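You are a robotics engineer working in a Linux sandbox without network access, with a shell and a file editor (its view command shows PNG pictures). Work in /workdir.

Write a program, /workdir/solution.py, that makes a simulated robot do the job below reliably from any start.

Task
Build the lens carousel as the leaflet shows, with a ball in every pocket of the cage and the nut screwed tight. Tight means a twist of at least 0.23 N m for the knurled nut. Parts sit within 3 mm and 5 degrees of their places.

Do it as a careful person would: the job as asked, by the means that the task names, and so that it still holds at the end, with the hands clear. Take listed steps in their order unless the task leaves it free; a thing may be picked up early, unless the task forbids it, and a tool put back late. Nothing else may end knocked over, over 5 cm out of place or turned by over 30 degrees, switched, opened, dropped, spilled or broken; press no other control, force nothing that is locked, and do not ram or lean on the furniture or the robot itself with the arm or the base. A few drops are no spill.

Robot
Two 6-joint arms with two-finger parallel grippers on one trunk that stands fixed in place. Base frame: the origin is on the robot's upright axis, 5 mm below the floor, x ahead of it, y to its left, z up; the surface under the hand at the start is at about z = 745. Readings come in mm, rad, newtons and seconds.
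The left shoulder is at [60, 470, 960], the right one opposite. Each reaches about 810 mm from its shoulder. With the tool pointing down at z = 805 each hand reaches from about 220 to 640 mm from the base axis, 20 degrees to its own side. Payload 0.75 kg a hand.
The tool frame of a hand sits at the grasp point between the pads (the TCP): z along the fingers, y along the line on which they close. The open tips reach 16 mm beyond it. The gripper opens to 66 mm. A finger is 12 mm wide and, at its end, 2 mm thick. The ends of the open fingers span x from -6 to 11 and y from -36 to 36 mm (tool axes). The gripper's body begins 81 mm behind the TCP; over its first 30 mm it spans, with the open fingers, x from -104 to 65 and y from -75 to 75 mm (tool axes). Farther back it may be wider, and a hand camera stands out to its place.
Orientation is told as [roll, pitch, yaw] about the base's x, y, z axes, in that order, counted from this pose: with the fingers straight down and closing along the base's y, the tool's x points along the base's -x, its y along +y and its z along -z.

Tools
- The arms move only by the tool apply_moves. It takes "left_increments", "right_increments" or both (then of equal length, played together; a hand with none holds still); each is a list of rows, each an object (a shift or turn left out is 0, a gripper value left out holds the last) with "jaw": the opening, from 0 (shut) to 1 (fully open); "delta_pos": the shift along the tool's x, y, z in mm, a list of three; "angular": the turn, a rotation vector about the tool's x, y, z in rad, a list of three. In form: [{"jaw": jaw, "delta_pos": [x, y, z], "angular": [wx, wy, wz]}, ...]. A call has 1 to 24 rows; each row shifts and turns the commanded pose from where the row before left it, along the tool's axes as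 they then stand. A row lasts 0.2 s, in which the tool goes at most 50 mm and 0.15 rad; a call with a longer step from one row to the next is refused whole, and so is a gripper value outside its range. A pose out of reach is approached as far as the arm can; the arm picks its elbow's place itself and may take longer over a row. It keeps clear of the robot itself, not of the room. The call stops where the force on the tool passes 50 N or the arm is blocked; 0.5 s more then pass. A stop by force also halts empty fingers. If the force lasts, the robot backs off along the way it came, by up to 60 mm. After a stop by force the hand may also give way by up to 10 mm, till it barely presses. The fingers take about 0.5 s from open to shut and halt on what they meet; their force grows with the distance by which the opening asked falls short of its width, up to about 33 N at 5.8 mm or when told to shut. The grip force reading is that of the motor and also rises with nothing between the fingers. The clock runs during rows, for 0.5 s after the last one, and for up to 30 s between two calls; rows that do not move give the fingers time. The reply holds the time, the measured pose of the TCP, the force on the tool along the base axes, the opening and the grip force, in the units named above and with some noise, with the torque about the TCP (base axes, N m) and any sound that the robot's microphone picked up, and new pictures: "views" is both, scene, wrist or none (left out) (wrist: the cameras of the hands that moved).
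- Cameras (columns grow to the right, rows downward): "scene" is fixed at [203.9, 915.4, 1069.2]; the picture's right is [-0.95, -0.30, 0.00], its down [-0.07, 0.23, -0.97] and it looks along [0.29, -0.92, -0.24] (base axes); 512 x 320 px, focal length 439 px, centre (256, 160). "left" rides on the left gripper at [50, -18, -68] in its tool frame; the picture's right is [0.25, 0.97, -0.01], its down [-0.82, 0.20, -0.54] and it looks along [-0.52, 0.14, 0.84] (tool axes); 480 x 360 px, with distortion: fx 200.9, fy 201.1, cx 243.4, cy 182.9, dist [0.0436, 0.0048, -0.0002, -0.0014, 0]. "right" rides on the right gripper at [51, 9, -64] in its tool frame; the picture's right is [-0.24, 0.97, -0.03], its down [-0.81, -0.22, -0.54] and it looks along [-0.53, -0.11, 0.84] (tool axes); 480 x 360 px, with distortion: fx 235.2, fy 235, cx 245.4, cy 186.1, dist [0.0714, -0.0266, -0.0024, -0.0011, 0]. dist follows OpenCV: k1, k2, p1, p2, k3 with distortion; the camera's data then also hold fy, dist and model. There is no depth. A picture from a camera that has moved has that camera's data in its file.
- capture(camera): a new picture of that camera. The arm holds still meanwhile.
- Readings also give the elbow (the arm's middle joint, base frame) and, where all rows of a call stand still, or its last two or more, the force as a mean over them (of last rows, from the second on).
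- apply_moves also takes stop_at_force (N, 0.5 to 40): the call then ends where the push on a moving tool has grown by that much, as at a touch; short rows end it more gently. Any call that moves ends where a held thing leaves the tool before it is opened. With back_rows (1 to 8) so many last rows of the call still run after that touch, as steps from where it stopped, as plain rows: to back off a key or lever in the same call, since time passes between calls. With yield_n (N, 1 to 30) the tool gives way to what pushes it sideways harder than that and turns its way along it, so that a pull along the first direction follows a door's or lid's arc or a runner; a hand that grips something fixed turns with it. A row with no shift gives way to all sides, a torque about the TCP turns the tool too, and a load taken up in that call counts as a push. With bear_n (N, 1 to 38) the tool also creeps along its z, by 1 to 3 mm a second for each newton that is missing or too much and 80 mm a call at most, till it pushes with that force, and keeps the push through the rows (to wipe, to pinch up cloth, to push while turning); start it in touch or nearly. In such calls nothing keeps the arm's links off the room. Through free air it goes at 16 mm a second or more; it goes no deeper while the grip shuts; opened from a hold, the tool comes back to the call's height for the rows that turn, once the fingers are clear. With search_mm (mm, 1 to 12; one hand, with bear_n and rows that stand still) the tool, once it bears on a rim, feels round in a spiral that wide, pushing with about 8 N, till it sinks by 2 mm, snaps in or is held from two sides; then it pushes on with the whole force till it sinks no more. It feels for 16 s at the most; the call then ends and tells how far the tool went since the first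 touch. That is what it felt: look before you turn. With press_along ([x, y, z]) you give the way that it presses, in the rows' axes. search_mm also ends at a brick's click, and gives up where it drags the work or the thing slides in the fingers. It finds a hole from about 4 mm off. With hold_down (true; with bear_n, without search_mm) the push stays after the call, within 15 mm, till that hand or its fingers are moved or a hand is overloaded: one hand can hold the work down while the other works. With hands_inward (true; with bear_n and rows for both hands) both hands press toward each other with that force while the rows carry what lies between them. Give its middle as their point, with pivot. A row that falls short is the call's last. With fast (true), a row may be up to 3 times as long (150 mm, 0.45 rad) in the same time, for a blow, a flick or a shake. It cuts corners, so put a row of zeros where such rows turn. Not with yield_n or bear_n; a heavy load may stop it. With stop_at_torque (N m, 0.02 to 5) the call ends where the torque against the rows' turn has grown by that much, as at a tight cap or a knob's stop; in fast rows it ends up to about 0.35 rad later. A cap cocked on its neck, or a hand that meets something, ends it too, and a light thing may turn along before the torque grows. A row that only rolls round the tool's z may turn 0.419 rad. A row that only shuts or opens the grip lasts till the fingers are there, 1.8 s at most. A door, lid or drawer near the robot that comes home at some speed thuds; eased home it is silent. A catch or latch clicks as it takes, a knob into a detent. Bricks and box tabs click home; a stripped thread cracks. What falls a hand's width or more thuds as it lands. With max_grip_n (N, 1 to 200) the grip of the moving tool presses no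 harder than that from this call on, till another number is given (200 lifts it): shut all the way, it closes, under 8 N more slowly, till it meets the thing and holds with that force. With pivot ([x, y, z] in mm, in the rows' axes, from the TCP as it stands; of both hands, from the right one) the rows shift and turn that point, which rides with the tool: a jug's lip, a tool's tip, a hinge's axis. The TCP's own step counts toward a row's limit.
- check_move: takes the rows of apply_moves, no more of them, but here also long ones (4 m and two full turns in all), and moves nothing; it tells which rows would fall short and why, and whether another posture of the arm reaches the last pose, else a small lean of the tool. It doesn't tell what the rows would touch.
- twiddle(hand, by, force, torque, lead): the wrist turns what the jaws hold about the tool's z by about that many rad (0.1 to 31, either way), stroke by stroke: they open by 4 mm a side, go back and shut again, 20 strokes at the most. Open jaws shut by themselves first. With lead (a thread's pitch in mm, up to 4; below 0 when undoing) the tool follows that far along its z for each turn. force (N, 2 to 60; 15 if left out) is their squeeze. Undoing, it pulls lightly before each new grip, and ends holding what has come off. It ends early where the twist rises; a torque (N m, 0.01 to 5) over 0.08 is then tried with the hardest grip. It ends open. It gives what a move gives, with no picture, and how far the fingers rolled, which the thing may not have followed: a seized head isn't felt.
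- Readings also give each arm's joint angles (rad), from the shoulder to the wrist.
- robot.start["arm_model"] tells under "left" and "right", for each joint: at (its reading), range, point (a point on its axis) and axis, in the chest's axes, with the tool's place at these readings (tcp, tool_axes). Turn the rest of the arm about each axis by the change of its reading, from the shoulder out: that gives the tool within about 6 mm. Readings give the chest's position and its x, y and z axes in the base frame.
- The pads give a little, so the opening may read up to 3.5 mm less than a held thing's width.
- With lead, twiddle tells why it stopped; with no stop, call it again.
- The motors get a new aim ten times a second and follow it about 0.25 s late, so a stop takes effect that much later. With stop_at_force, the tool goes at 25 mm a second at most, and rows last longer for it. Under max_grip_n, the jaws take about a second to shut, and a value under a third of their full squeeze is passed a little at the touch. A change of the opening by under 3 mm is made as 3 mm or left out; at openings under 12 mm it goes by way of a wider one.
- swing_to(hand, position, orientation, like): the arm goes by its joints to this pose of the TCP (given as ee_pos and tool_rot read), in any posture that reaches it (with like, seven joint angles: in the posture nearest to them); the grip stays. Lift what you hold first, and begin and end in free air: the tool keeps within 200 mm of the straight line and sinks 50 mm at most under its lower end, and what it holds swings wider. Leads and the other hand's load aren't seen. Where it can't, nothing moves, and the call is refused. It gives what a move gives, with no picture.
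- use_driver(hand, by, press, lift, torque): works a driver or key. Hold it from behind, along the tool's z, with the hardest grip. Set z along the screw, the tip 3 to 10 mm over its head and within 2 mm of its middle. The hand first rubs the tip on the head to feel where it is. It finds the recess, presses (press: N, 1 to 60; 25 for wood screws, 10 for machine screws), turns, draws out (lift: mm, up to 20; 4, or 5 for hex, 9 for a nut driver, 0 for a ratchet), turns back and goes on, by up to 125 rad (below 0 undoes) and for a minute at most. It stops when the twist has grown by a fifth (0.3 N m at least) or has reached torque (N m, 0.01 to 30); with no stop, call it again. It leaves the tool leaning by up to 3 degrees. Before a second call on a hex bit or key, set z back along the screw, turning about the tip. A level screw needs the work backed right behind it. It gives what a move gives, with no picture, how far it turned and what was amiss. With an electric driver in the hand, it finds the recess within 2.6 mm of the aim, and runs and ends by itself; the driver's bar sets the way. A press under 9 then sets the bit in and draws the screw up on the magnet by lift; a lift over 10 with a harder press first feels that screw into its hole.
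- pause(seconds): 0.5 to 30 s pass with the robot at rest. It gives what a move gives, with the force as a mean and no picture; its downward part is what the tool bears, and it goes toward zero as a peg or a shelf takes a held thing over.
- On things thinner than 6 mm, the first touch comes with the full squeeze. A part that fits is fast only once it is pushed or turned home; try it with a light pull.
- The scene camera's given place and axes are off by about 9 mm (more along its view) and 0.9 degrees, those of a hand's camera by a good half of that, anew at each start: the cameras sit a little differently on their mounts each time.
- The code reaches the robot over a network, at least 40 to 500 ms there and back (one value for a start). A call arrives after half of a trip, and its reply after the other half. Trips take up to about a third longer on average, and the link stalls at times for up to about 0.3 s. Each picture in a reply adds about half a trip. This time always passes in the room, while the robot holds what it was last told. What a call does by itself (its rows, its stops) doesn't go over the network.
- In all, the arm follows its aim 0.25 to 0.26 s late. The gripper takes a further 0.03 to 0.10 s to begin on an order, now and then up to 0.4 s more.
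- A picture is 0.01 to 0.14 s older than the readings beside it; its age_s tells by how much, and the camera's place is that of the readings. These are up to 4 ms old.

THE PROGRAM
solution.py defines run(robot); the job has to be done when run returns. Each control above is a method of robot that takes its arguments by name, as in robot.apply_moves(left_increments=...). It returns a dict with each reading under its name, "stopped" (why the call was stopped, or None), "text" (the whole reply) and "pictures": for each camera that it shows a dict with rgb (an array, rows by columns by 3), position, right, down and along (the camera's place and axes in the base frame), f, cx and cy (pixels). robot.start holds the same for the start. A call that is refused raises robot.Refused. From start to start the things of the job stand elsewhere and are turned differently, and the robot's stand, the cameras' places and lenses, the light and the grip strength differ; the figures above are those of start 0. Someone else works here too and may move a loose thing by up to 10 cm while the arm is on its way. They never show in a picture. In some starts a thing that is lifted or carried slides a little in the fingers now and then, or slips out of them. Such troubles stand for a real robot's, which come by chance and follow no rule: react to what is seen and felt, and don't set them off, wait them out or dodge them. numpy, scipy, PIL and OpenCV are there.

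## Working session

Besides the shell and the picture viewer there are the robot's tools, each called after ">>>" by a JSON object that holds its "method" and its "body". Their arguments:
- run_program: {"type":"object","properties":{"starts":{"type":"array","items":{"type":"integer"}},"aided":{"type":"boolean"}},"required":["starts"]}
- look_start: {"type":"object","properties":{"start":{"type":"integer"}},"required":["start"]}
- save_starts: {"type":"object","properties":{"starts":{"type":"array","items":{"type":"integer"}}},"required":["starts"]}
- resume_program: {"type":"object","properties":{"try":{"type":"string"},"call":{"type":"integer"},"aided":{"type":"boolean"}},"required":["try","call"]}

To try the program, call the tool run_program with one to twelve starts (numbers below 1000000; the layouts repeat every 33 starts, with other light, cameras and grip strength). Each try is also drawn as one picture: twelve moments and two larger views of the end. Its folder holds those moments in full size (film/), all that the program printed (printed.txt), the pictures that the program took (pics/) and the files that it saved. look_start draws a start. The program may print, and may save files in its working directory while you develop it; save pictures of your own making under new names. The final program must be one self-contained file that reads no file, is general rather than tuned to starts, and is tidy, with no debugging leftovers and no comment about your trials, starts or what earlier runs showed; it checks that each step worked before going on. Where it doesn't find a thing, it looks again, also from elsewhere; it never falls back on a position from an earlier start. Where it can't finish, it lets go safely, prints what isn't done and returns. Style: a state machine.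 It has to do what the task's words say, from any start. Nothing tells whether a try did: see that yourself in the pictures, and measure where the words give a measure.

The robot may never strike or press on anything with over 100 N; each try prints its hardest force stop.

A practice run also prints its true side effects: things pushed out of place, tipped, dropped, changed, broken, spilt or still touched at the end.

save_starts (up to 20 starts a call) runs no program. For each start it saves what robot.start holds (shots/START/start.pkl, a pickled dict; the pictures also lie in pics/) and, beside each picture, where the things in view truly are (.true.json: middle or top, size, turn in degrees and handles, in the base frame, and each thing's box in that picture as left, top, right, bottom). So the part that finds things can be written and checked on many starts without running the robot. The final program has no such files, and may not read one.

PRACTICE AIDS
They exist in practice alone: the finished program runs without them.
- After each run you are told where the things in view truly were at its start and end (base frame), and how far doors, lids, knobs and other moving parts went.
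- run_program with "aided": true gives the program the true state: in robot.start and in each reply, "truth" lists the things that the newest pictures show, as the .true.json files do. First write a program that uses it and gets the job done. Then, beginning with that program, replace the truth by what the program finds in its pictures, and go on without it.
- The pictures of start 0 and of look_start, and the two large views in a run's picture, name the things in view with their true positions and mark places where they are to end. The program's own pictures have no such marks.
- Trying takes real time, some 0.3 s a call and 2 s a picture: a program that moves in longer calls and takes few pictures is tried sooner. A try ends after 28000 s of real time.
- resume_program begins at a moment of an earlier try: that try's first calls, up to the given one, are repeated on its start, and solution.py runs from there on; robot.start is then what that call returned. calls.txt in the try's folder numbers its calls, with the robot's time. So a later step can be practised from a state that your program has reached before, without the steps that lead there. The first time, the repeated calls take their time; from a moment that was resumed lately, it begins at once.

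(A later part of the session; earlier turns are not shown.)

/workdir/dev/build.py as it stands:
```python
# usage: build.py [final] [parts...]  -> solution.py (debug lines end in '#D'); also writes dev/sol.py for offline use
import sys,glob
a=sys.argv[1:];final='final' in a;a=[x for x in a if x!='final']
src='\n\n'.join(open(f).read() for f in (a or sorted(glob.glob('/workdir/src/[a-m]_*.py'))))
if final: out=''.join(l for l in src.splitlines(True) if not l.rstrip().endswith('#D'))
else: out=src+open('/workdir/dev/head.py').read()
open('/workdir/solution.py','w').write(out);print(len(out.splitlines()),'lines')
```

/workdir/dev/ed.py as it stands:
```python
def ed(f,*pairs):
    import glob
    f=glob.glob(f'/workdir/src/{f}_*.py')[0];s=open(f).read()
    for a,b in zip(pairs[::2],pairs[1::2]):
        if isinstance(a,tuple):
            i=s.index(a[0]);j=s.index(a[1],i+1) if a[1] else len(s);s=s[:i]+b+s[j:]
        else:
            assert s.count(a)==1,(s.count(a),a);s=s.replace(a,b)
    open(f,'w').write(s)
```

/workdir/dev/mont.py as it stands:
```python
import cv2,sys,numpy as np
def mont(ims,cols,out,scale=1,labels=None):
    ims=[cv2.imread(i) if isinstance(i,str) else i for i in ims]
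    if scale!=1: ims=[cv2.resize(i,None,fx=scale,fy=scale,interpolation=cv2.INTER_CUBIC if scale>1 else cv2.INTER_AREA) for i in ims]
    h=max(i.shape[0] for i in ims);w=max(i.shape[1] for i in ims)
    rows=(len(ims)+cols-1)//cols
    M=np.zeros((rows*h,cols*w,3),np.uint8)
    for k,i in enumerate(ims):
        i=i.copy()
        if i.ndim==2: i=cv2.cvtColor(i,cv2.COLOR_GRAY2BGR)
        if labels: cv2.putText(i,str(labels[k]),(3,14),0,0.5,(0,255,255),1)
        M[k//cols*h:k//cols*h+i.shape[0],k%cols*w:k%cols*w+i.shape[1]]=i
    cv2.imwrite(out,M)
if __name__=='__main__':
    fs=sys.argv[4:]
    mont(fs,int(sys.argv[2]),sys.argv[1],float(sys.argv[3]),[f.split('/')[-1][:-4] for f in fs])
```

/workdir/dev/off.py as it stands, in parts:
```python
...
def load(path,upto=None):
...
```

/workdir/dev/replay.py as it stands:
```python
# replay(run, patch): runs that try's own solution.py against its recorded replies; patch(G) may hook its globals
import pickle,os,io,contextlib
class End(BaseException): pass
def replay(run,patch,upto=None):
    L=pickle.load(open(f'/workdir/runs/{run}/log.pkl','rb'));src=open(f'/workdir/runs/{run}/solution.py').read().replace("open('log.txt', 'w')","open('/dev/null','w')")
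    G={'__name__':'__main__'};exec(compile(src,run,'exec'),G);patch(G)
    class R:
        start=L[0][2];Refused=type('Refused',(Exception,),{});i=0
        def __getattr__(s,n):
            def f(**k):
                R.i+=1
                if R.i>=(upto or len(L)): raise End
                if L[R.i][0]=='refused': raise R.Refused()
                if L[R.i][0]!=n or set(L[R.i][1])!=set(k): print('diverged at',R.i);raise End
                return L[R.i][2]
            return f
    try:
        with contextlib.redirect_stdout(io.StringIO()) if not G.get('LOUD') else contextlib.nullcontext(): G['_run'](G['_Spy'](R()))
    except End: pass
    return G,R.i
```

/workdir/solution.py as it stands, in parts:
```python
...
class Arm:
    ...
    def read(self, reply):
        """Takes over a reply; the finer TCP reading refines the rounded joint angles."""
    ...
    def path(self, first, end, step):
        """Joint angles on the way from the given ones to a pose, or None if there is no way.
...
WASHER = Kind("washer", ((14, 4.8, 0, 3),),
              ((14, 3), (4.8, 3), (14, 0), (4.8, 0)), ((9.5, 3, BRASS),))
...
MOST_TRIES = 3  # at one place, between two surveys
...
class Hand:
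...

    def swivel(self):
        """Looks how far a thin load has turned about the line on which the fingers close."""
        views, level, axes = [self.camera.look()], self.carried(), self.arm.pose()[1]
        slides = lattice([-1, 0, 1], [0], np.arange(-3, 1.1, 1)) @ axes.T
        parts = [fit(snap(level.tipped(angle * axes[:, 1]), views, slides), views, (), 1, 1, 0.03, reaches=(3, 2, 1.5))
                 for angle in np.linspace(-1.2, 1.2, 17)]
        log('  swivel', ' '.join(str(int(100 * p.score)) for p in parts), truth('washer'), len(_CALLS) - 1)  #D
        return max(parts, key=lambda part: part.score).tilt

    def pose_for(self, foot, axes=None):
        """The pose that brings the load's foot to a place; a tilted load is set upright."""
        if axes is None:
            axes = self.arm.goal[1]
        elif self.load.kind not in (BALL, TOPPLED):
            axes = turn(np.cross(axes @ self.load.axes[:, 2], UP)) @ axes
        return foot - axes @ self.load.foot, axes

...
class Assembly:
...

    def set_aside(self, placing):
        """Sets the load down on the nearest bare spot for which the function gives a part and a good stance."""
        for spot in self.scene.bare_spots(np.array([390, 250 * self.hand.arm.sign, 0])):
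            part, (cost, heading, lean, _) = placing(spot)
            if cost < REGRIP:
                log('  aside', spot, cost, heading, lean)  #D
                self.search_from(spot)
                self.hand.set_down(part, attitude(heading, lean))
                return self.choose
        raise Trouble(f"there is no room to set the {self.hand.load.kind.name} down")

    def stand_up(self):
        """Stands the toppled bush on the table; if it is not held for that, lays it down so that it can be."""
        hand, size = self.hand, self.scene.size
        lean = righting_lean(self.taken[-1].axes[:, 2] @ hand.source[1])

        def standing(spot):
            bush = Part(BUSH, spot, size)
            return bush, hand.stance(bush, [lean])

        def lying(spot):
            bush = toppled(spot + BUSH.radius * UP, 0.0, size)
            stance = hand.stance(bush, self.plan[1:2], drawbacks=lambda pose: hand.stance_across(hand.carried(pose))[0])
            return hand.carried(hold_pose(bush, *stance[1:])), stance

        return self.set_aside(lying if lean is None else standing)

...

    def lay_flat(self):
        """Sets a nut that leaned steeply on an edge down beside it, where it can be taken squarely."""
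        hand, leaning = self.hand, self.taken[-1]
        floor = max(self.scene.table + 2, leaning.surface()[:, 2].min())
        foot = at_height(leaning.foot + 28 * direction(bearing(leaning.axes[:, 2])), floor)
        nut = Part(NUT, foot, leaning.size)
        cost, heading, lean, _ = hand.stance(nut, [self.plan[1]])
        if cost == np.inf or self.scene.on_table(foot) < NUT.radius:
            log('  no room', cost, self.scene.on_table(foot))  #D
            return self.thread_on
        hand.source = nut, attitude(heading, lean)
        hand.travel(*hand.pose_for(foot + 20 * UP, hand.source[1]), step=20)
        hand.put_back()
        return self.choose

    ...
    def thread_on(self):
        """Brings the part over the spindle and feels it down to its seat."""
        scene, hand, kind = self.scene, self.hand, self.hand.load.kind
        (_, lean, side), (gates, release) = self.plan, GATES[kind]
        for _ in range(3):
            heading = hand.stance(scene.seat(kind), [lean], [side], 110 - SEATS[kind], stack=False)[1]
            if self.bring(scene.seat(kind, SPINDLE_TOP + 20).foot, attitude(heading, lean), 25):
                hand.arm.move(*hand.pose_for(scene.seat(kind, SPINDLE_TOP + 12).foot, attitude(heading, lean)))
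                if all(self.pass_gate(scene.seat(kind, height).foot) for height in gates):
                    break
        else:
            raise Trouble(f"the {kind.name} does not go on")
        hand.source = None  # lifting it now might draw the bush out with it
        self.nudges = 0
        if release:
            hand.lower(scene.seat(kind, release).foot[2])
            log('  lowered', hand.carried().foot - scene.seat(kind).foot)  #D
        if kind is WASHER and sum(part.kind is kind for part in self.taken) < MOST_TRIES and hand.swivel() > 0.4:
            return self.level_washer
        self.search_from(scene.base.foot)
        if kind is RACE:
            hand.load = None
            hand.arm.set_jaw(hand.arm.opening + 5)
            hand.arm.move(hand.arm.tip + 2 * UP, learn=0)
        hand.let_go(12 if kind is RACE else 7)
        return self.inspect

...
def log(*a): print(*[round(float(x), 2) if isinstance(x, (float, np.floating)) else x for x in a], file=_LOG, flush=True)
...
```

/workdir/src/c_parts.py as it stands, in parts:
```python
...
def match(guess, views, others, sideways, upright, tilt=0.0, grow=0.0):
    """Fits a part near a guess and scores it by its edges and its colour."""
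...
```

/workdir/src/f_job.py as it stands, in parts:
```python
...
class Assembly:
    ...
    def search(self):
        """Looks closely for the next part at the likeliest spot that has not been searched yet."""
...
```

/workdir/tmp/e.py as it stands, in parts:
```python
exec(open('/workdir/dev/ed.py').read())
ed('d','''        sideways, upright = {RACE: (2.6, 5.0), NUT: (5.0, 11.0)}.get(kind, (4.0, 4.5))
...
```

```bash
cd /workdir && for s in 147 176 177 180; do echo "--- $s"; grep -nE '  search|aside|TROUBLE' runs/054_start$s/log.txt | awk '/  search/{n++} n<2' | tail -3 | cut -c1-170;  grep -E '^== search' runs/054_start$s/log.txt | grep washer | head -1; done; cat dev/seq.py; cat dev/off.py; cat dev/dump2.py
```

```text
--- 147
116:!! TROUBLE stopped in row 4 (right hand): the held thing left the tool; the commanded pose is now the measured one 
138:  search [ 417.2 -117.   740.9] [([421.0, -168.0, 740.0], 0.79)] [(425, -165, 741, 0, 118)]
389:  aside [ 395.  -360.   733.8] 0.0 0.32 0.0
== search right washer 588.6 356
--- 176
78:  search [566.1 -16.1 746.7] [([567.0, -40.0, 756.0], 0.81)] [(570, -42, 754, 0, -93)]
== search left washer 590.7 480
--- 177
516:!! TROUBLE stopped in row 2 (left hand): the held thing left the tool; the commanded pose is now the measured one 
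560:  aside [515.  120.  748.1] 0.0 -0.66 0.0
579:  search [515.  120.  757.1] [] [(516, 120, 759, 90, -37)]
== search left washer 703.4 502
--- 180
364:  aside [425.  180.  727.5] 0.0 -0.67 0.0
406:  aside [425.  180.  727.5] 0.0 -0.67 0.0
541:  search [333.6  73.  736.5] [] [(366, 61, 792, 148, 109)]
== search left washer 686.9 469
# seq.py run a b names...: truth of things at each picture between calls a and b; montage of these pictures in tmp/m.png
import sys,pickle,numpy as np
sys.path.insert(0,'/workdir/dev');from mont import mont
L=pickle.load(open(f'/workdir/runs/{sys.argv[1]}/log.pkl','rb'));ims=[];lab=[]
for i in range(int(sys.argv[2]),min(len(L),int(sys.argv[3]))):
    o=L[i][2]
    for h,p in (o.get('pictures') or {}).items():
        ims.append(p['rgb'][:,:,::-1]);lab.append(i)
        if sys.argv[4:]: print(i,h[0],[(*map(int,t['centre']),t['tilt'],int(t['yaw'])) for t in o.get('truth') or [] if any(t['name'].endswith(n) for n in sys.argv[4:])])
n=len(ims);mont(ims,3 if n<=6 else 4,'/workdir/tmp/m.png',1 if n<=3 else .8 if n<=6 else .62,lab)
# offline harness: exec the sources, rebuild views from a log.pkl
import glob,pickle,types,sys,time
import numpy as np
sys.path.insert(0,'/workdir/dev')
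from mont import mont
np.set_printoptions(precision=1,suppress=True,linewidth=220)
QUIET=[False]
def log(*a):
    if not QUIET[0]: print(*[round(float(x),2) if isinstance(x,(float,np.floating)) else x for x in a])
def truth(n): return ''
for _f in sorted(glob.glob('/workdir/src/[a-m]_*.py')): exec(compile(open(_f).read(),_f,'exec'))
def load(path,upto=None):
    L=pickle.load(open(f'/workdir/runs/{path}/log.pkl','rb'));rb=types.SimpleNamespace(start=L[0][2])
    arms=[Arm(rb,'right'),Arm(rb,'left')];cams={a.side:Camera(a) for a in arms};V=[];T={}
    for i,(n,k,o) in enumerate(L):
        if 'left_ee_pos' in o: last=o
        for h,p in (o.get('pictures') or {}).items():
            if h in cams:
                cams[h].arm.read(last);v=View(cams[h],p);v.call=i;v.truth=o.get('truth') or [];V.append(v)
                if len(V)<=22:
                  for t in v.truth:
                    nm=t['name'].split()[-1];c=np.r_[t['centre'][:2],t['foot_top_z'][0] if nm!='ball' and t['tilt']<2 else t['centre'][2]-t['size'][2]/2,t['tilt'],t['yaw'],t['size'][0]]
                    if all(flat(c-d)>5 for d in T.setdefault(nm,[])): T[nm].append(c)
        if upto and len(V)>=upto: break
    return arms,cams,V,T
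def calib(arms,cams,V):
    for c in cams.values(): c.fit_mount([v for v in V if v.camera is c])
    for v in V: v.update()
    return calibrate(arms,V)
def unview(d):
    v=View.__new__(View);v.camera=Camera.__new__(Camera);vars(v.camera).update(d["cam"]);v.camera.cast=d["cam"].get("cast",np.ones(3,np.float32));v.camera.acuity=d["cam"].get("acuity",0.3*(d["cam"].get("sharpness",.58)/.58)**1.5*(v.camera.focus[0]/220)**2.3);vars(v).update(d);v.colour=cv2.GaussianBlur(d["rgb"].astype(np.float32),(0,0),0.7)+25;return v
def unpart(t): return Part({k.name:k for k in GRIPS}[t[0]],*t[1:])
def studies(run,states=None):
    K={k.name:k for k in GRIPS}
    for d in pickle.load(open(f'/workdir/tmp/st_{run}.pkl','rb')):
        if states and d['state'] not in states: continue
        s=Scene.__new__(Scene);vars(s).update(d['scene']);s.base=unpart(s.base);s.stack=[K[n] for n in s.stack];s.loose=[unpart(p) for p in s.loose];s.tried=[];s.leeway=5.;s.printed=d["scene"].get("printed",s.leaflet)
        V=[unview(v) for v in d['views']]
        for v in V: v.clear=v.camera.clear_pixels(v.opening)
        T={}
        for v in V:
            for t in v.truth:
                nm=t['name'].split()[-1];c=np.r_[t['centre'][:2],t['foot_top_z'][0] if nm!='ball' and t['tilt']<2 else t['centre'][2]-t['size'][2]/2,t['tilt'],t['yaw'],t['size'][0]]
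                if all(flat(c-e)>5 for e in T.setdefault(nm,[])): T[nm].append(c)
        yield types.SimpleNamespace(state=d['state'],point=d['point'],views=V,scene=s,T=T,run=run)
def balance(V,paper,casts=None):
    casts=casts or {}
    for side in ('left','right'):
        W=[v for v in V if v.side==side]
        if not W: continue
        c=W[0].camera
        for v in W: v.camera=c;v.locate=lambda:None
        if side in casts:
            c.cast=casts[side]
            for v in W: v.update()
        else: c.fit_cast(W,paper);casts[side]=c.cast
    return casts
# like dump.py, but for tries whose replay diverges: calibrates by replaying the survey, then takes the picture pairs and the state from the log
exec(open('/workdir/dev/replay.py').read())
import sys,re,numpy as np
for run in sys.argv[1:]:
    A=[]
    def patch(G):
        i0=G['Assembly'].__init__
        def ni(s,r): i0(s,r);A.append(s)
        G['Assembly'].__init__=ni
    G,_=replay(run,patch,42);a=A[0];s=a.scene;cams={h.arm.side:h.camera for h in a.hands}
    L=pickle.load(open(f'/workdir/runs/{run}/log.pkl','rb'));S=[];foot=s.base.foot;drop=None
    for l in open(f'/workdir/runs/{run}/log.txt'):
        w=l.split()
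        if l.startswith('=='): S.append((w[1],w[3],int(w[5]),foot))
        if l.startswith('  stack') and float(l.split(']')[2].split()[0])>0.38: foot=np.array(l.split('[')[1].split(']')[0].split(),float)
    D=[];names=[k.name for k in G['SEATS']]
    for (st,kind,c,foot),nx in zip(S,S[1:]+[(0,0,len(L),0)]):
        if st not in ('inspect','take','search','sight_base','survey') or kind not in names or kind=='ball': continue
        V=[]
        for i in range(c,nx[2]):
            o=L[i][2]
            for h,p in (o.get('pictures') or {}).items():
                cam=cams[h];cam.arm.read(o);v=G['View'](cam,p)
                V.append(dict(rgb=v.rgb,eye=v.eye,axes=v.axes,opening=v.opening,level=v.level,call=i,truth=o.get('truth') or [],side=h,cam={k:x for k,x in vars(cam).items() if k!='arm'}))
        stack=names[:names.index(kind)]
        if V: D.append(dict(state=st,point=None,views=V,scene=dict(base=('base',foot,s.size,np.eye(3),1),size=s.size,leaflet=s.leaflet,printed=s.printed,outline=s.outline,stack=stack,loose=[],cage_axes=np.eye(3),filled=np.full(9,'ball' in stack))))
    print(run,len(D),flush=True);pickle.dump(D,open(f'/workdir/tmp/st_{run}.pkl','wb'))
```

```bash
cd /workdir && python - <<'EOF'
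import re
exec(open('/workdir/dev/ed.py').read())
old=open('runs/053_start180/solution.py').read()
a=old[old.index('    def stand_up(self):'):old.index('    def lay_flat(self):')]
ed('f',('    def set_aside(self, placing):','    def lay_flat(self):'),a,
'''        if kind is WASHER and sum(part.kind is kind for part in self.taken) < MOST_TRIES and hand.swivel() > 0.4:
            return self.level_washer
''','')
ed('e',('    def swivel(self):','    def pose_for(self'),'')
EOF
python dev/build.py src/[a-m]_*.py src/x_cock.py; diff <(head -2090 solution.py) <(head -2090 runs/053_start180/solution.py) && echo same
export OMP_NUM_THREADS=1; (python dev/dump2.py 054_start176 053_start177 &  python dev/dump2.py 054_start180 053_start147; wait)
python - <<'EOF'
import pickle,sys
sys.path.insert(0,'/workdir/dev');from mont import mont
ims=[];lab=[]
for run,a,b in (('054_start176',474,486),('054_start180',463,475),('053_start177',417,428),('053_start147',422,438)):
    L=pickle.load(open(f'/workdir/runs/{run}/log.pkl','rb'));n=0
    for i in range(a,b):
        for h,p in (L[i][2].get('pictures') or {}).items():
            if n<4: ims.append(p['rgb'][:,:,::-1]);lab.append(f'{run[-3:]} {i}');n+=1;print(run,i,[(t['centre'],t['tilt']) for t in L[i][2]['truth'] if 'washer' in t['name']])
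mont(ims,4,'/workdir/tmp/m.png',0.9,lab)
EOF
```

```text
2164 lines
same
054_start176 87
054_start180 80
053_start177 57
053_start147 86
054_start176 475 [([332.0, 87.0, 810.0], 64)]
054_start176 477 [([332.0, 87.0, 810.0], 64)]
054_start176 479 [([332.0, 87.0, 810.0], 64)]
054_start176 481 [([332.0, 87.0, 810.0], 64)]
054_start180 466 [([366.0, 61.0, 792.0], 148)]
054_start180 468 [([366.0, 61.0, 792.0], 148)]
054_start180 470 [([366.0, 61.0, 792.0], 148)]
054_start180 472 [([366.0, 61.0, 792.0], 148)]
053_start177 419 [([392.0, 4.0, 798.0], 180)]
053_start177 421 [([392.0, 4.0, 798.0], 180)]
053_start177 423 [([392.0, 4.0, 798.0], 180)]
053_start177 425 [([392.0, 4.0, 798.0], 180)]
053_start147 424 [([323.0, 85.0, 810.0], 60)]
053_start147 426 [([323.0, 85.0, 810.0], 60)]
053_start147 435 [([325.0, 84.0, 811.0], 77)]
053_start147 437 [([325.0, 84.0, 811.0], 77)]
```

View /workdir/tmp/m.png

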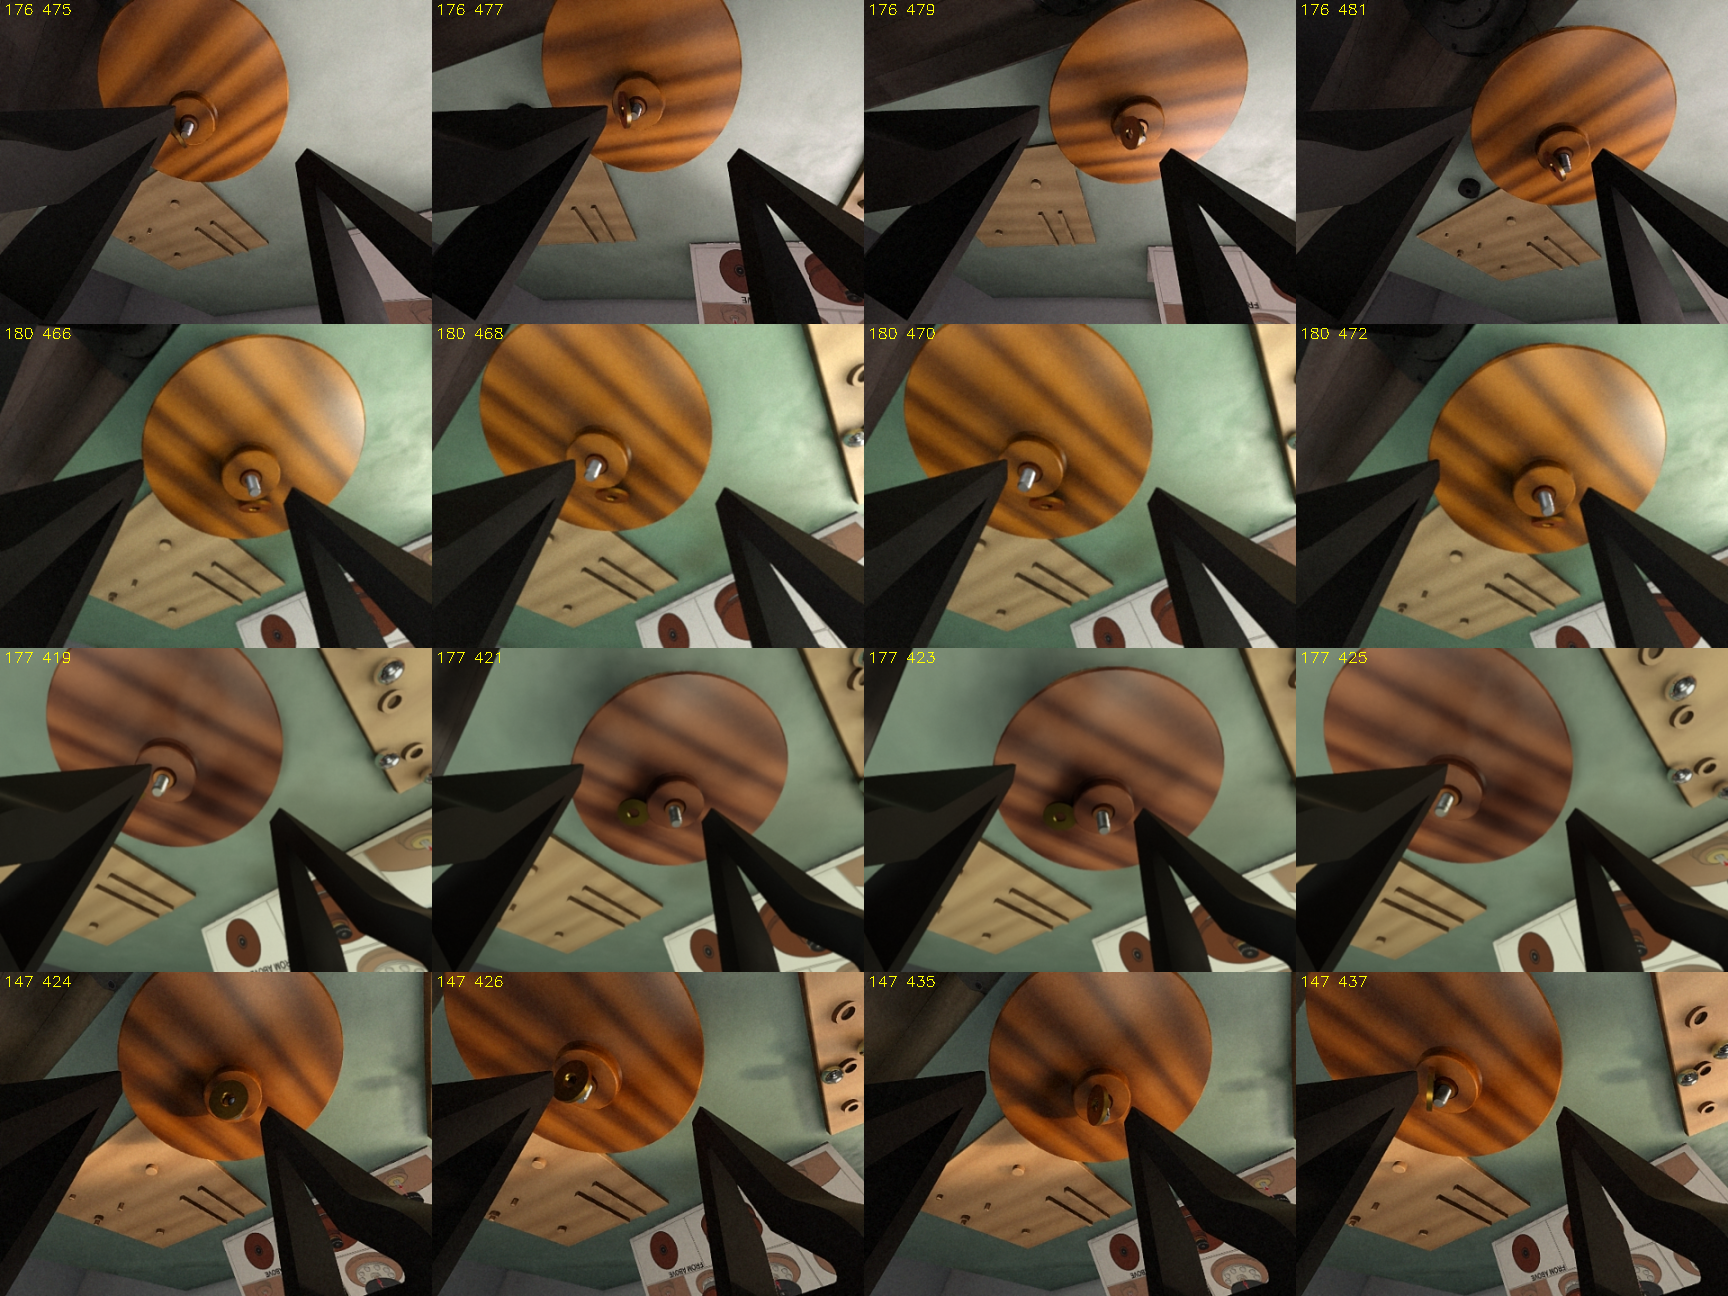

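```bash
cd /workdir && python - <<'EOF'
import glob,re,numpy as np
np.set_printoptions(precision=1,suppress=True,linewidth=200)
for kind in ('washer','bush','nut'):
    R=[]
    for f in sorted(glob.glob('runs/0[23]*/log.txt')):
        if int(f[5:8])<25: continue
        L=open(f).read().split('\n')
        for i,l in enumerate(L):
            m=re.match(rf'  past {kind} (\d+) \[(.*?)\]',l)
            if m:
                n=int(m[1]);e=np.array(m[2].split(),float)
                F=[float(re.search(r'F \[(.*?)\]',x)[1].split(',')[2]) for x in L[i-n-1:i] if ' F [' in x]
                ld=[x for x in L[:i] if x.startswith('  load')][-1];st=[x for x in L[:i] if x.startswith('  stack')][-1]
                R.append((n,*e,max(F)))
                if n>=4 and kind=='washer': print(f[5:17],n,e,np.array(F[:4]),L[i-1].split()[1],'|',ld[13:85],'|',st[8:75])
    R=np.array(R);print(kind,len(R),'mean',R.mean(0),'sd',R.std(0));print(' x',np.percentile(R[:,1],[0,5,25,50,75,95,100]),'F',np.percentile(R[:,4],[0,5,25,50,75,95,100]),np.bincount(R[:,0].astype(int)))
EOF
grep -B14 -m2 'past washer 3 ' runs/053_start177/log.txt | grep -E 'mv|past' | tail -8 | cut -c1-150;  grep -B13 -m1 'past washer 11 ' runs/053_start180/log.txt | cut -c1-150
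```

```text
027_start97/ 6 [ 1.8  0.2 -3.4] [ 0.6  4.6  1.5 -0.1] r |  [ 0.  -0.5  1. ] at [ 3.9 -0.3  0.1] tilt 4.65 score 0.43 [432.2 129.1  | [435.  133.  749.9] moved [ 0.1  0.  -0. ] 0.57 [(431, 138, 749, 0,
027_start98/ 4 [-1.8 -0.1 -9.2] [7.6 8.4 0.2 0.6] r |  [ 0.1  0.1 -0.1] at [ 1.   0.  -1.5] tilt 1.17 score 0.78 [403.5  22.5  | [406.2  26.4 731.2] moved [ 0.1 -0.3  0.1] 0.75 [(405, 28, 732, 0, 
028_start76/ 11 [-3.4  1.5 -6. ] [ 8.4 11.6 10.3 10.2] r |  [-0.2  0.2  0.4] at [ 2.3  0.4 -4.3] tilt 0.39 score 0.56 [438.3  87.9  | [434.4  90.  733.8] moved [ 1.   1.1 -0. ] 0.57 [(434, 90, 735, 0, 
034_start110 6 [ 1.  -0.4 -5. ] [3.4 5.  1.7 6.7] r |  [ 0.9 -1.   0.6] at [ 6.4 -0.5 -2.9] tilt 3.72 score 0.72 [357.  184.5  | [353.9 189.5 734.9] moved [ 0.3 -0.   0.1] 0.56 []
037_start138 5 [-1.2  0.2 -5.1] [ 2.5 -1.3 -1.1 -0.6] r |  [-0.1 -0.2  0.3] at [ 1.  -0.2 -0.7] tilt 1.04 score 0.79 [349.3 122.7  | [346.3 123.5 735.5] moved [-0.2 -0.1 -0.2] 0.69 []
039_start141 13 [-1.   0.5 -3.3] [7.2 8.4 3.4 4.5] r |  [-0.2 -0.   0.4] at [ 2.3  0.2 -4.8] tilt 1.39 score 0.73 [457.4  72.6  | [452.   77.4 750.7] moved [-0.4  0.9  0. ] 0.58 []
washer 86 mean [ 1.  -1.1  0.1 -5.9  3.8] sd [2.1 1.1 0.5 1.7 4. ]
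 x [-3.4 -3.  -1.8 -1.1 -0.3  0.5  1.8] F [-2.   0.1  1.   1.8  6.9 12.3 13.4] [46 28  3  3  1  1  2  0  0  0  0  1  0  1]
bush 94 mean [ 1.1 -0.7 -0.2 -5.8  1.5] sd [3.1 1.7 0.5 2.3 2.5]
 x [-5.6 -4.3 -1.7 -0.2  0.5  1.1  1.6] F [-2.5 -1.   0.3  0.9  1.8  7.7 10.6] [62 21  2  1  2  2  1  0  0  1  0  0  0  0  0  0  0  0  0  1  0  1]
nut 86 mean [ 0.7 -0.7  0.  -5.4  4.7] sd [0.9 1.5 0.6 1.1 3.9]
 x [-4.1 -3.1 -1.7 -0.6  0.2  1.9  3.2] F [-0.4  0.3  1.1  3.4  7.8 11.6 14.3] [45 34  3  1  2  1]
   mv l [399.8  37.4 851.4] e [3.6 0.2 0.4] trim [ 0.7 -0.6  8.5] F [4.4, -5.3, -0.8] 26.7
   mv l [400.   37.3 843.5] e [-0.4  2.4  3.4] trim [-1.8 -0.8  8.1] F [-3.5, 4.6, -1.0] 26.7
   mv l [402.6  33.9 836.5] e [-0.2  0.7  0.7] trim [-1.6 -2.5  5.8] F [-4.4, 6.1, 0.2] 26.7
   mv l [402.6  33.9 825.5] e [ 0.9 -0.8  5.5] trim [-1.5 -2.7  5.5] F [-2.3, 2.9, 7.1] 26.7
   mv l [402.6  33.9 831.5] e [ 0.8 -1.  -1.2] trim [-1.5 -2.7  5.5] F [2.8, -1.2, 5.5] 26.7 press 10.088698323792316
   mv l [401.9  33.6 831.5] e [-2.4  0.5 -1.7] trim [-1.7 -2.5  5.5] F [1.6, -1.8, 0.1] 26.7 press 10.088698323792316
   mv l [403.1  32.9 831.5] e [-2.1  1.4 -4.9] trim [-1.2 -2.6  5.5] F [-7.9, 9.4, 7.4] 26.4 press 10.088698323792316
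  past washer 3 [-1.3 -1.1 -4.9] [(399, 37, 828, 144, -118)] [(398, 38, 745, 0, -140)]
   mv r [344.8  73.1 817.6] e [-0.2 -1.8 -0.9] trim [0.3 0.2 6.4] F [0.9, 0.8, 0.6] 27.3
   mv r [344.8  73.1 806.6] e [1.3 0.8 7.8] trim [0.4 0.8 6.7] F [-2.0, -2.9, 8.0] 27.3
   mv r [344.8  73.1 812.6] e [ 0.7  0.3 -0.9] trim [0.4 0.8 6.7] F [3.2, 5.3, 8.3] 27.3 press 11.146548575396032
   mv r [344.1  72.7 812.6] e [ 0.8 -0.4 -1. ] trim [0.3 0.8 6.7] F [0.5, 2.6, 5.7] 27.3 press 11.146548575396032
   mv r [345.3  72.  812.6] e [-0.4  0.3 -1. ] trim [0.1 0.9 6.7] F [0.5, 0.6, 5.5] 27.3 press 11.146548575396032
   mv r [346.3  73.  812.6] e [-1.5 -0.9 -1.1] trim [0.2 0.8 6.7] F [-3.2, -3.8, 5.0] 27.3 press 11.146548575396032
   mv r [345.8  74.4 812.6] e [-1.  -2.2 -1.2] trim [0.5 1.  6.7] F [-4.1, -7.3, 6.7] 27.3 press 11.146548575396032
   mv r [344.5  74.9 812.6] e [ 1.5 -0.4 -1.5] trim [0.7 1.4 6.7] F [1.5, 0.3, 5.6] 27.3 press 11.146548575396032
   mv r [343.2  74.2 812.6] e [ 2.7 -0.  -1.4] trim [0.4 1.5 6.7] F [5.9, 9.9, 4.2] 27.3 press 11.146548575396032
   mv r [342.7  72.9 812.6] e [ 2.2 -0.7 -1.2] trim [-0.2  1.5  6.7] F [5.8, 9.1, 4.8] 27.3 press 11.146548575396032
   mv r [343.1  71.5 812.6] e [ 0.9 -0.2 -1.3] trim [-0.6  1.7  6.7] F [4.5, 8.3, 5.4] 27.3 press 11.146548575396032
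   mv r [344.4  70.7 812.6] e [-1.5 -1.9 -1.8] trim [-0.8  1.7  6.7] F [1.0, 3.4, -0.4] 27.3 press 11.146548575396032
   mv r [345.8  70.7 812.6] e [-3.  -1.7 -3.2] trim [-0.5  2.1  6.7] F [-5.6, -9.1, 5.4] 27.3 press 11.146548575396032
  past washer 11 [-4.6 -0.1 -3.2] [(346, 72, 815, 34, 57)] [(345, 71, 732, 0, -44)]
```

```bash
cd /workdir && grep -c swivel src/[a-m]_*.py; python - <<'EOF'
import glob,re,numpy as np
np.set_printoptions(precision=1,suppress=True,linewidth=200)
for kind in ('washer','bush','nut'):
    R=[]
    for f in sorted(glob.glob('runs/0[23]*/log.txt')):
        if int(f[5:8])<25: continue
        L=open(f).read().split('\n')
        for i,l in enumerate(L):
            m=re.match(rf'  past {kind} (\d+) \[(.*?)\]',l)
            if m:
                n=int(m[1]);e=np.array(m[2].split(),float)
                F=[float(re.search(r'F \[(.*?)\]',x)[1].split(',')[2]) for x in L[i-n-1:i] if ' F [' in x]
                R.append((n,*e,max(F),L[i-1].split()[1]=='r'))
    R=np.array(R)
    for name,s in (('free',R[:,0]==0),('pressed',R[:,0]==1),('spiral',R[:,0]>1)):
        print(kind,name,s.sum(),'x mean',R[s,1].mean().round(2),'sd',R[s,1].std().round(2),'neg share',(R[s,1]<0).mean().round(2),'right',R[s,5].mean().round(2))
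EOF
```

```text
src/a_arm.py:0
src/b_cam.py:0
src/c_parts.py:0
src/d_scene.py:0
src/e_hand.py:0
src/f_job.py:0
washer free 46 x mean -0.41 sd 0.68 neg share 0.67 right 0.98
washer pressed 28 x mean -1.88 sd 0.73 neg share 1.0 right 1.0
washer spiral 12 x mean -1.56 sd 1.52 neg share 0.83 right 1.0
bush free 62 x mean 0.23 sd 0.71 neg share 0.34 right 0.87
bush pressed 21 x mean -2.95 sd 1.32 neg share 1.0 right 0.95
bush spiral 11 x mean -1.85 sd 1.54 neg share 0.82 right 0.91
nut free 45 x mean 0.05 sd 0.83 neg share 0.49 right 0.84
nut pressed 34 x mean -1.54 sd 1.39 neg share 0.88 right 0.97
nut spiral 7 x mean -1.1 sd 2.21 neg share 0.71 right 1.0
```

```bash
cd /workdir && python - <<'EOF'
import glob,re,numpy as np
np.set_printoptions(precision=2,suppress=True,linewidth=200)
for kind in ('washer','nut','bush'):
    R=[]
    for f in sorted(glob.glob('runs/0[2345]*/log.txt')):
        if int(f[5:8])<25: continue
        L=open(f).read().split('\n');seen=0
        for i,l in enumerate(L):
            if l.startswith('== thread_on') and f' {kind} ' in l and not seen:
                seg=L[i:i+12];ld=[x for x in seg if x.startswith('  load')];st=[x for x in seg if x.startswith('  stack')]
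                if not ld or not st: continue
                a=re.search(r'score \S+ \[(.*?)\] \[\((.*?)\)',ld[0]);b=re.search(r'stack \[(.*?)\].*\[\((.*?)\)',st[0])
                if not a or not b: continue
                seen=1
                le,lt,be,bt=np.array(a[1].split(),float),np.array(a[2].split(','),float),np.array(b[1].split(),float),np.array(b[2].split(','),float)
                sh=np.array([60,470 if 'left' in l else -470]);u=be[:2]-sh;u/=np.linalg.norm(u)
                e=(lt[:2]-le[:2])-(bt[:2]-be[:2])
                R.append((e@u,e@[-u[1],u[0]],bt[2]-be[2]))
    R=np.array(R);print(kind,len(R),'true offset from spindle when aimed: mean',R.mean(0),'sd',R.std(0),np.percentile(R[:,0],[0,5,50,95,100]),'corr z',np.corrcoef(R[:,0],R[:,2])[0,1].round(2))
EOF
```

```text
washer 60 true offset from spindle when aimed: mean [ 0.36 -0.02 -0.17] sd [1.21 0.71 2.79] [-3.27 -1.24  0.28  2.09  2.81] corr z -0.02
nut 15 true offset from spindle when aimed: mean [0.47 0.11 1.37] sd [1.   0.81 2.8 ] [-1.82 -0.94  0.52  1.88  1.98] corr z 0.24
bush 83 true offset from spindle when aimed: mean [-0.59  0.48 -0.57] sd [0.86 0.64 2.52] [-2.39 -1.74 -0.63  0.59  2.52] corr z -0.17
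```

```bash
cd /workdir && python dev/build.py final && python dev/lint.py; diff tmp/final_045.py solution.py; cp solution.py tmp/final_055.py; python -c "import ast;ast.parse(open('solution.py').read())"
```

```text
2076 lines
undefined set()
1717c1717,1718
<             if plausible(self.part):
---
>             # A washer that is cocked on the spindle's tip hardly shows, so the fingers try it in any case.
>             if plausible(self.part) or (kind is WASHER and self.nudges < self.surveys):
1726c1727
<         if self.nudges < MOST_NUDGES and (wedged or kind is RACE):
---
>         if self.nudges < MOST_NUDGES and (wedged or kind in (RACE, WASHER)):
1728,1729c1729
<             return self.press_home if wedged else self.nudge
<         self.nudges = 0
---
>             return self.nudge if kind is RACE else self.press_home
1734,1740c1734,1741
<         """Pushes a part that is wedged on the bush down with the open fingertips."""
<         hand, seat = self.hand, self.scene.seat(self.part.kind)
<         tip, axes = hold_pose(seat, *hand.stance(seat, LEANS, lift=70, stack=False)[1:])
<         hand.arm.set_jaw(62 * self.scene.size)
<         hand.travel(tip + (self.part.foot[2] - seat.foot[2] + 20) * UP, axes)
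<         hand.arm.settle(hand.arm.goal[0], 2.5, 4)
<         hand.arm.move(tip - 2 * UP, step=6, learn=0, press=6, slack=60)
---
>         """Pushes a part that is wedged on the bush or the spindle down with a fingertip on either side of it."""
>         scene, hand, kind = self.scene, self.hand, self.part.kind
>         tip, axes = hold_pose(scene.seat(kind), *hand.stance(scene.seat(kind), LEANS, lift=70, stack=False)[1:])
>         tip += scene.size * (kind.tubes[0][3] - GRIPS[kind].height) * UP
>         hand.arm.set_jaw(scene.size * (62 if kind.wide else 17))
>         hand.travel(at_height(tip, scene.table + scene.size * SPINDLE_TOP + 20), axes)
>         hand.arm.settle(hand.arm.goal[0], 1.5, 4)
>         hand.arm.move(tip, step=6, learn=0, press=6, slack=60)
1948a1950
>         self.nudges = 0
```

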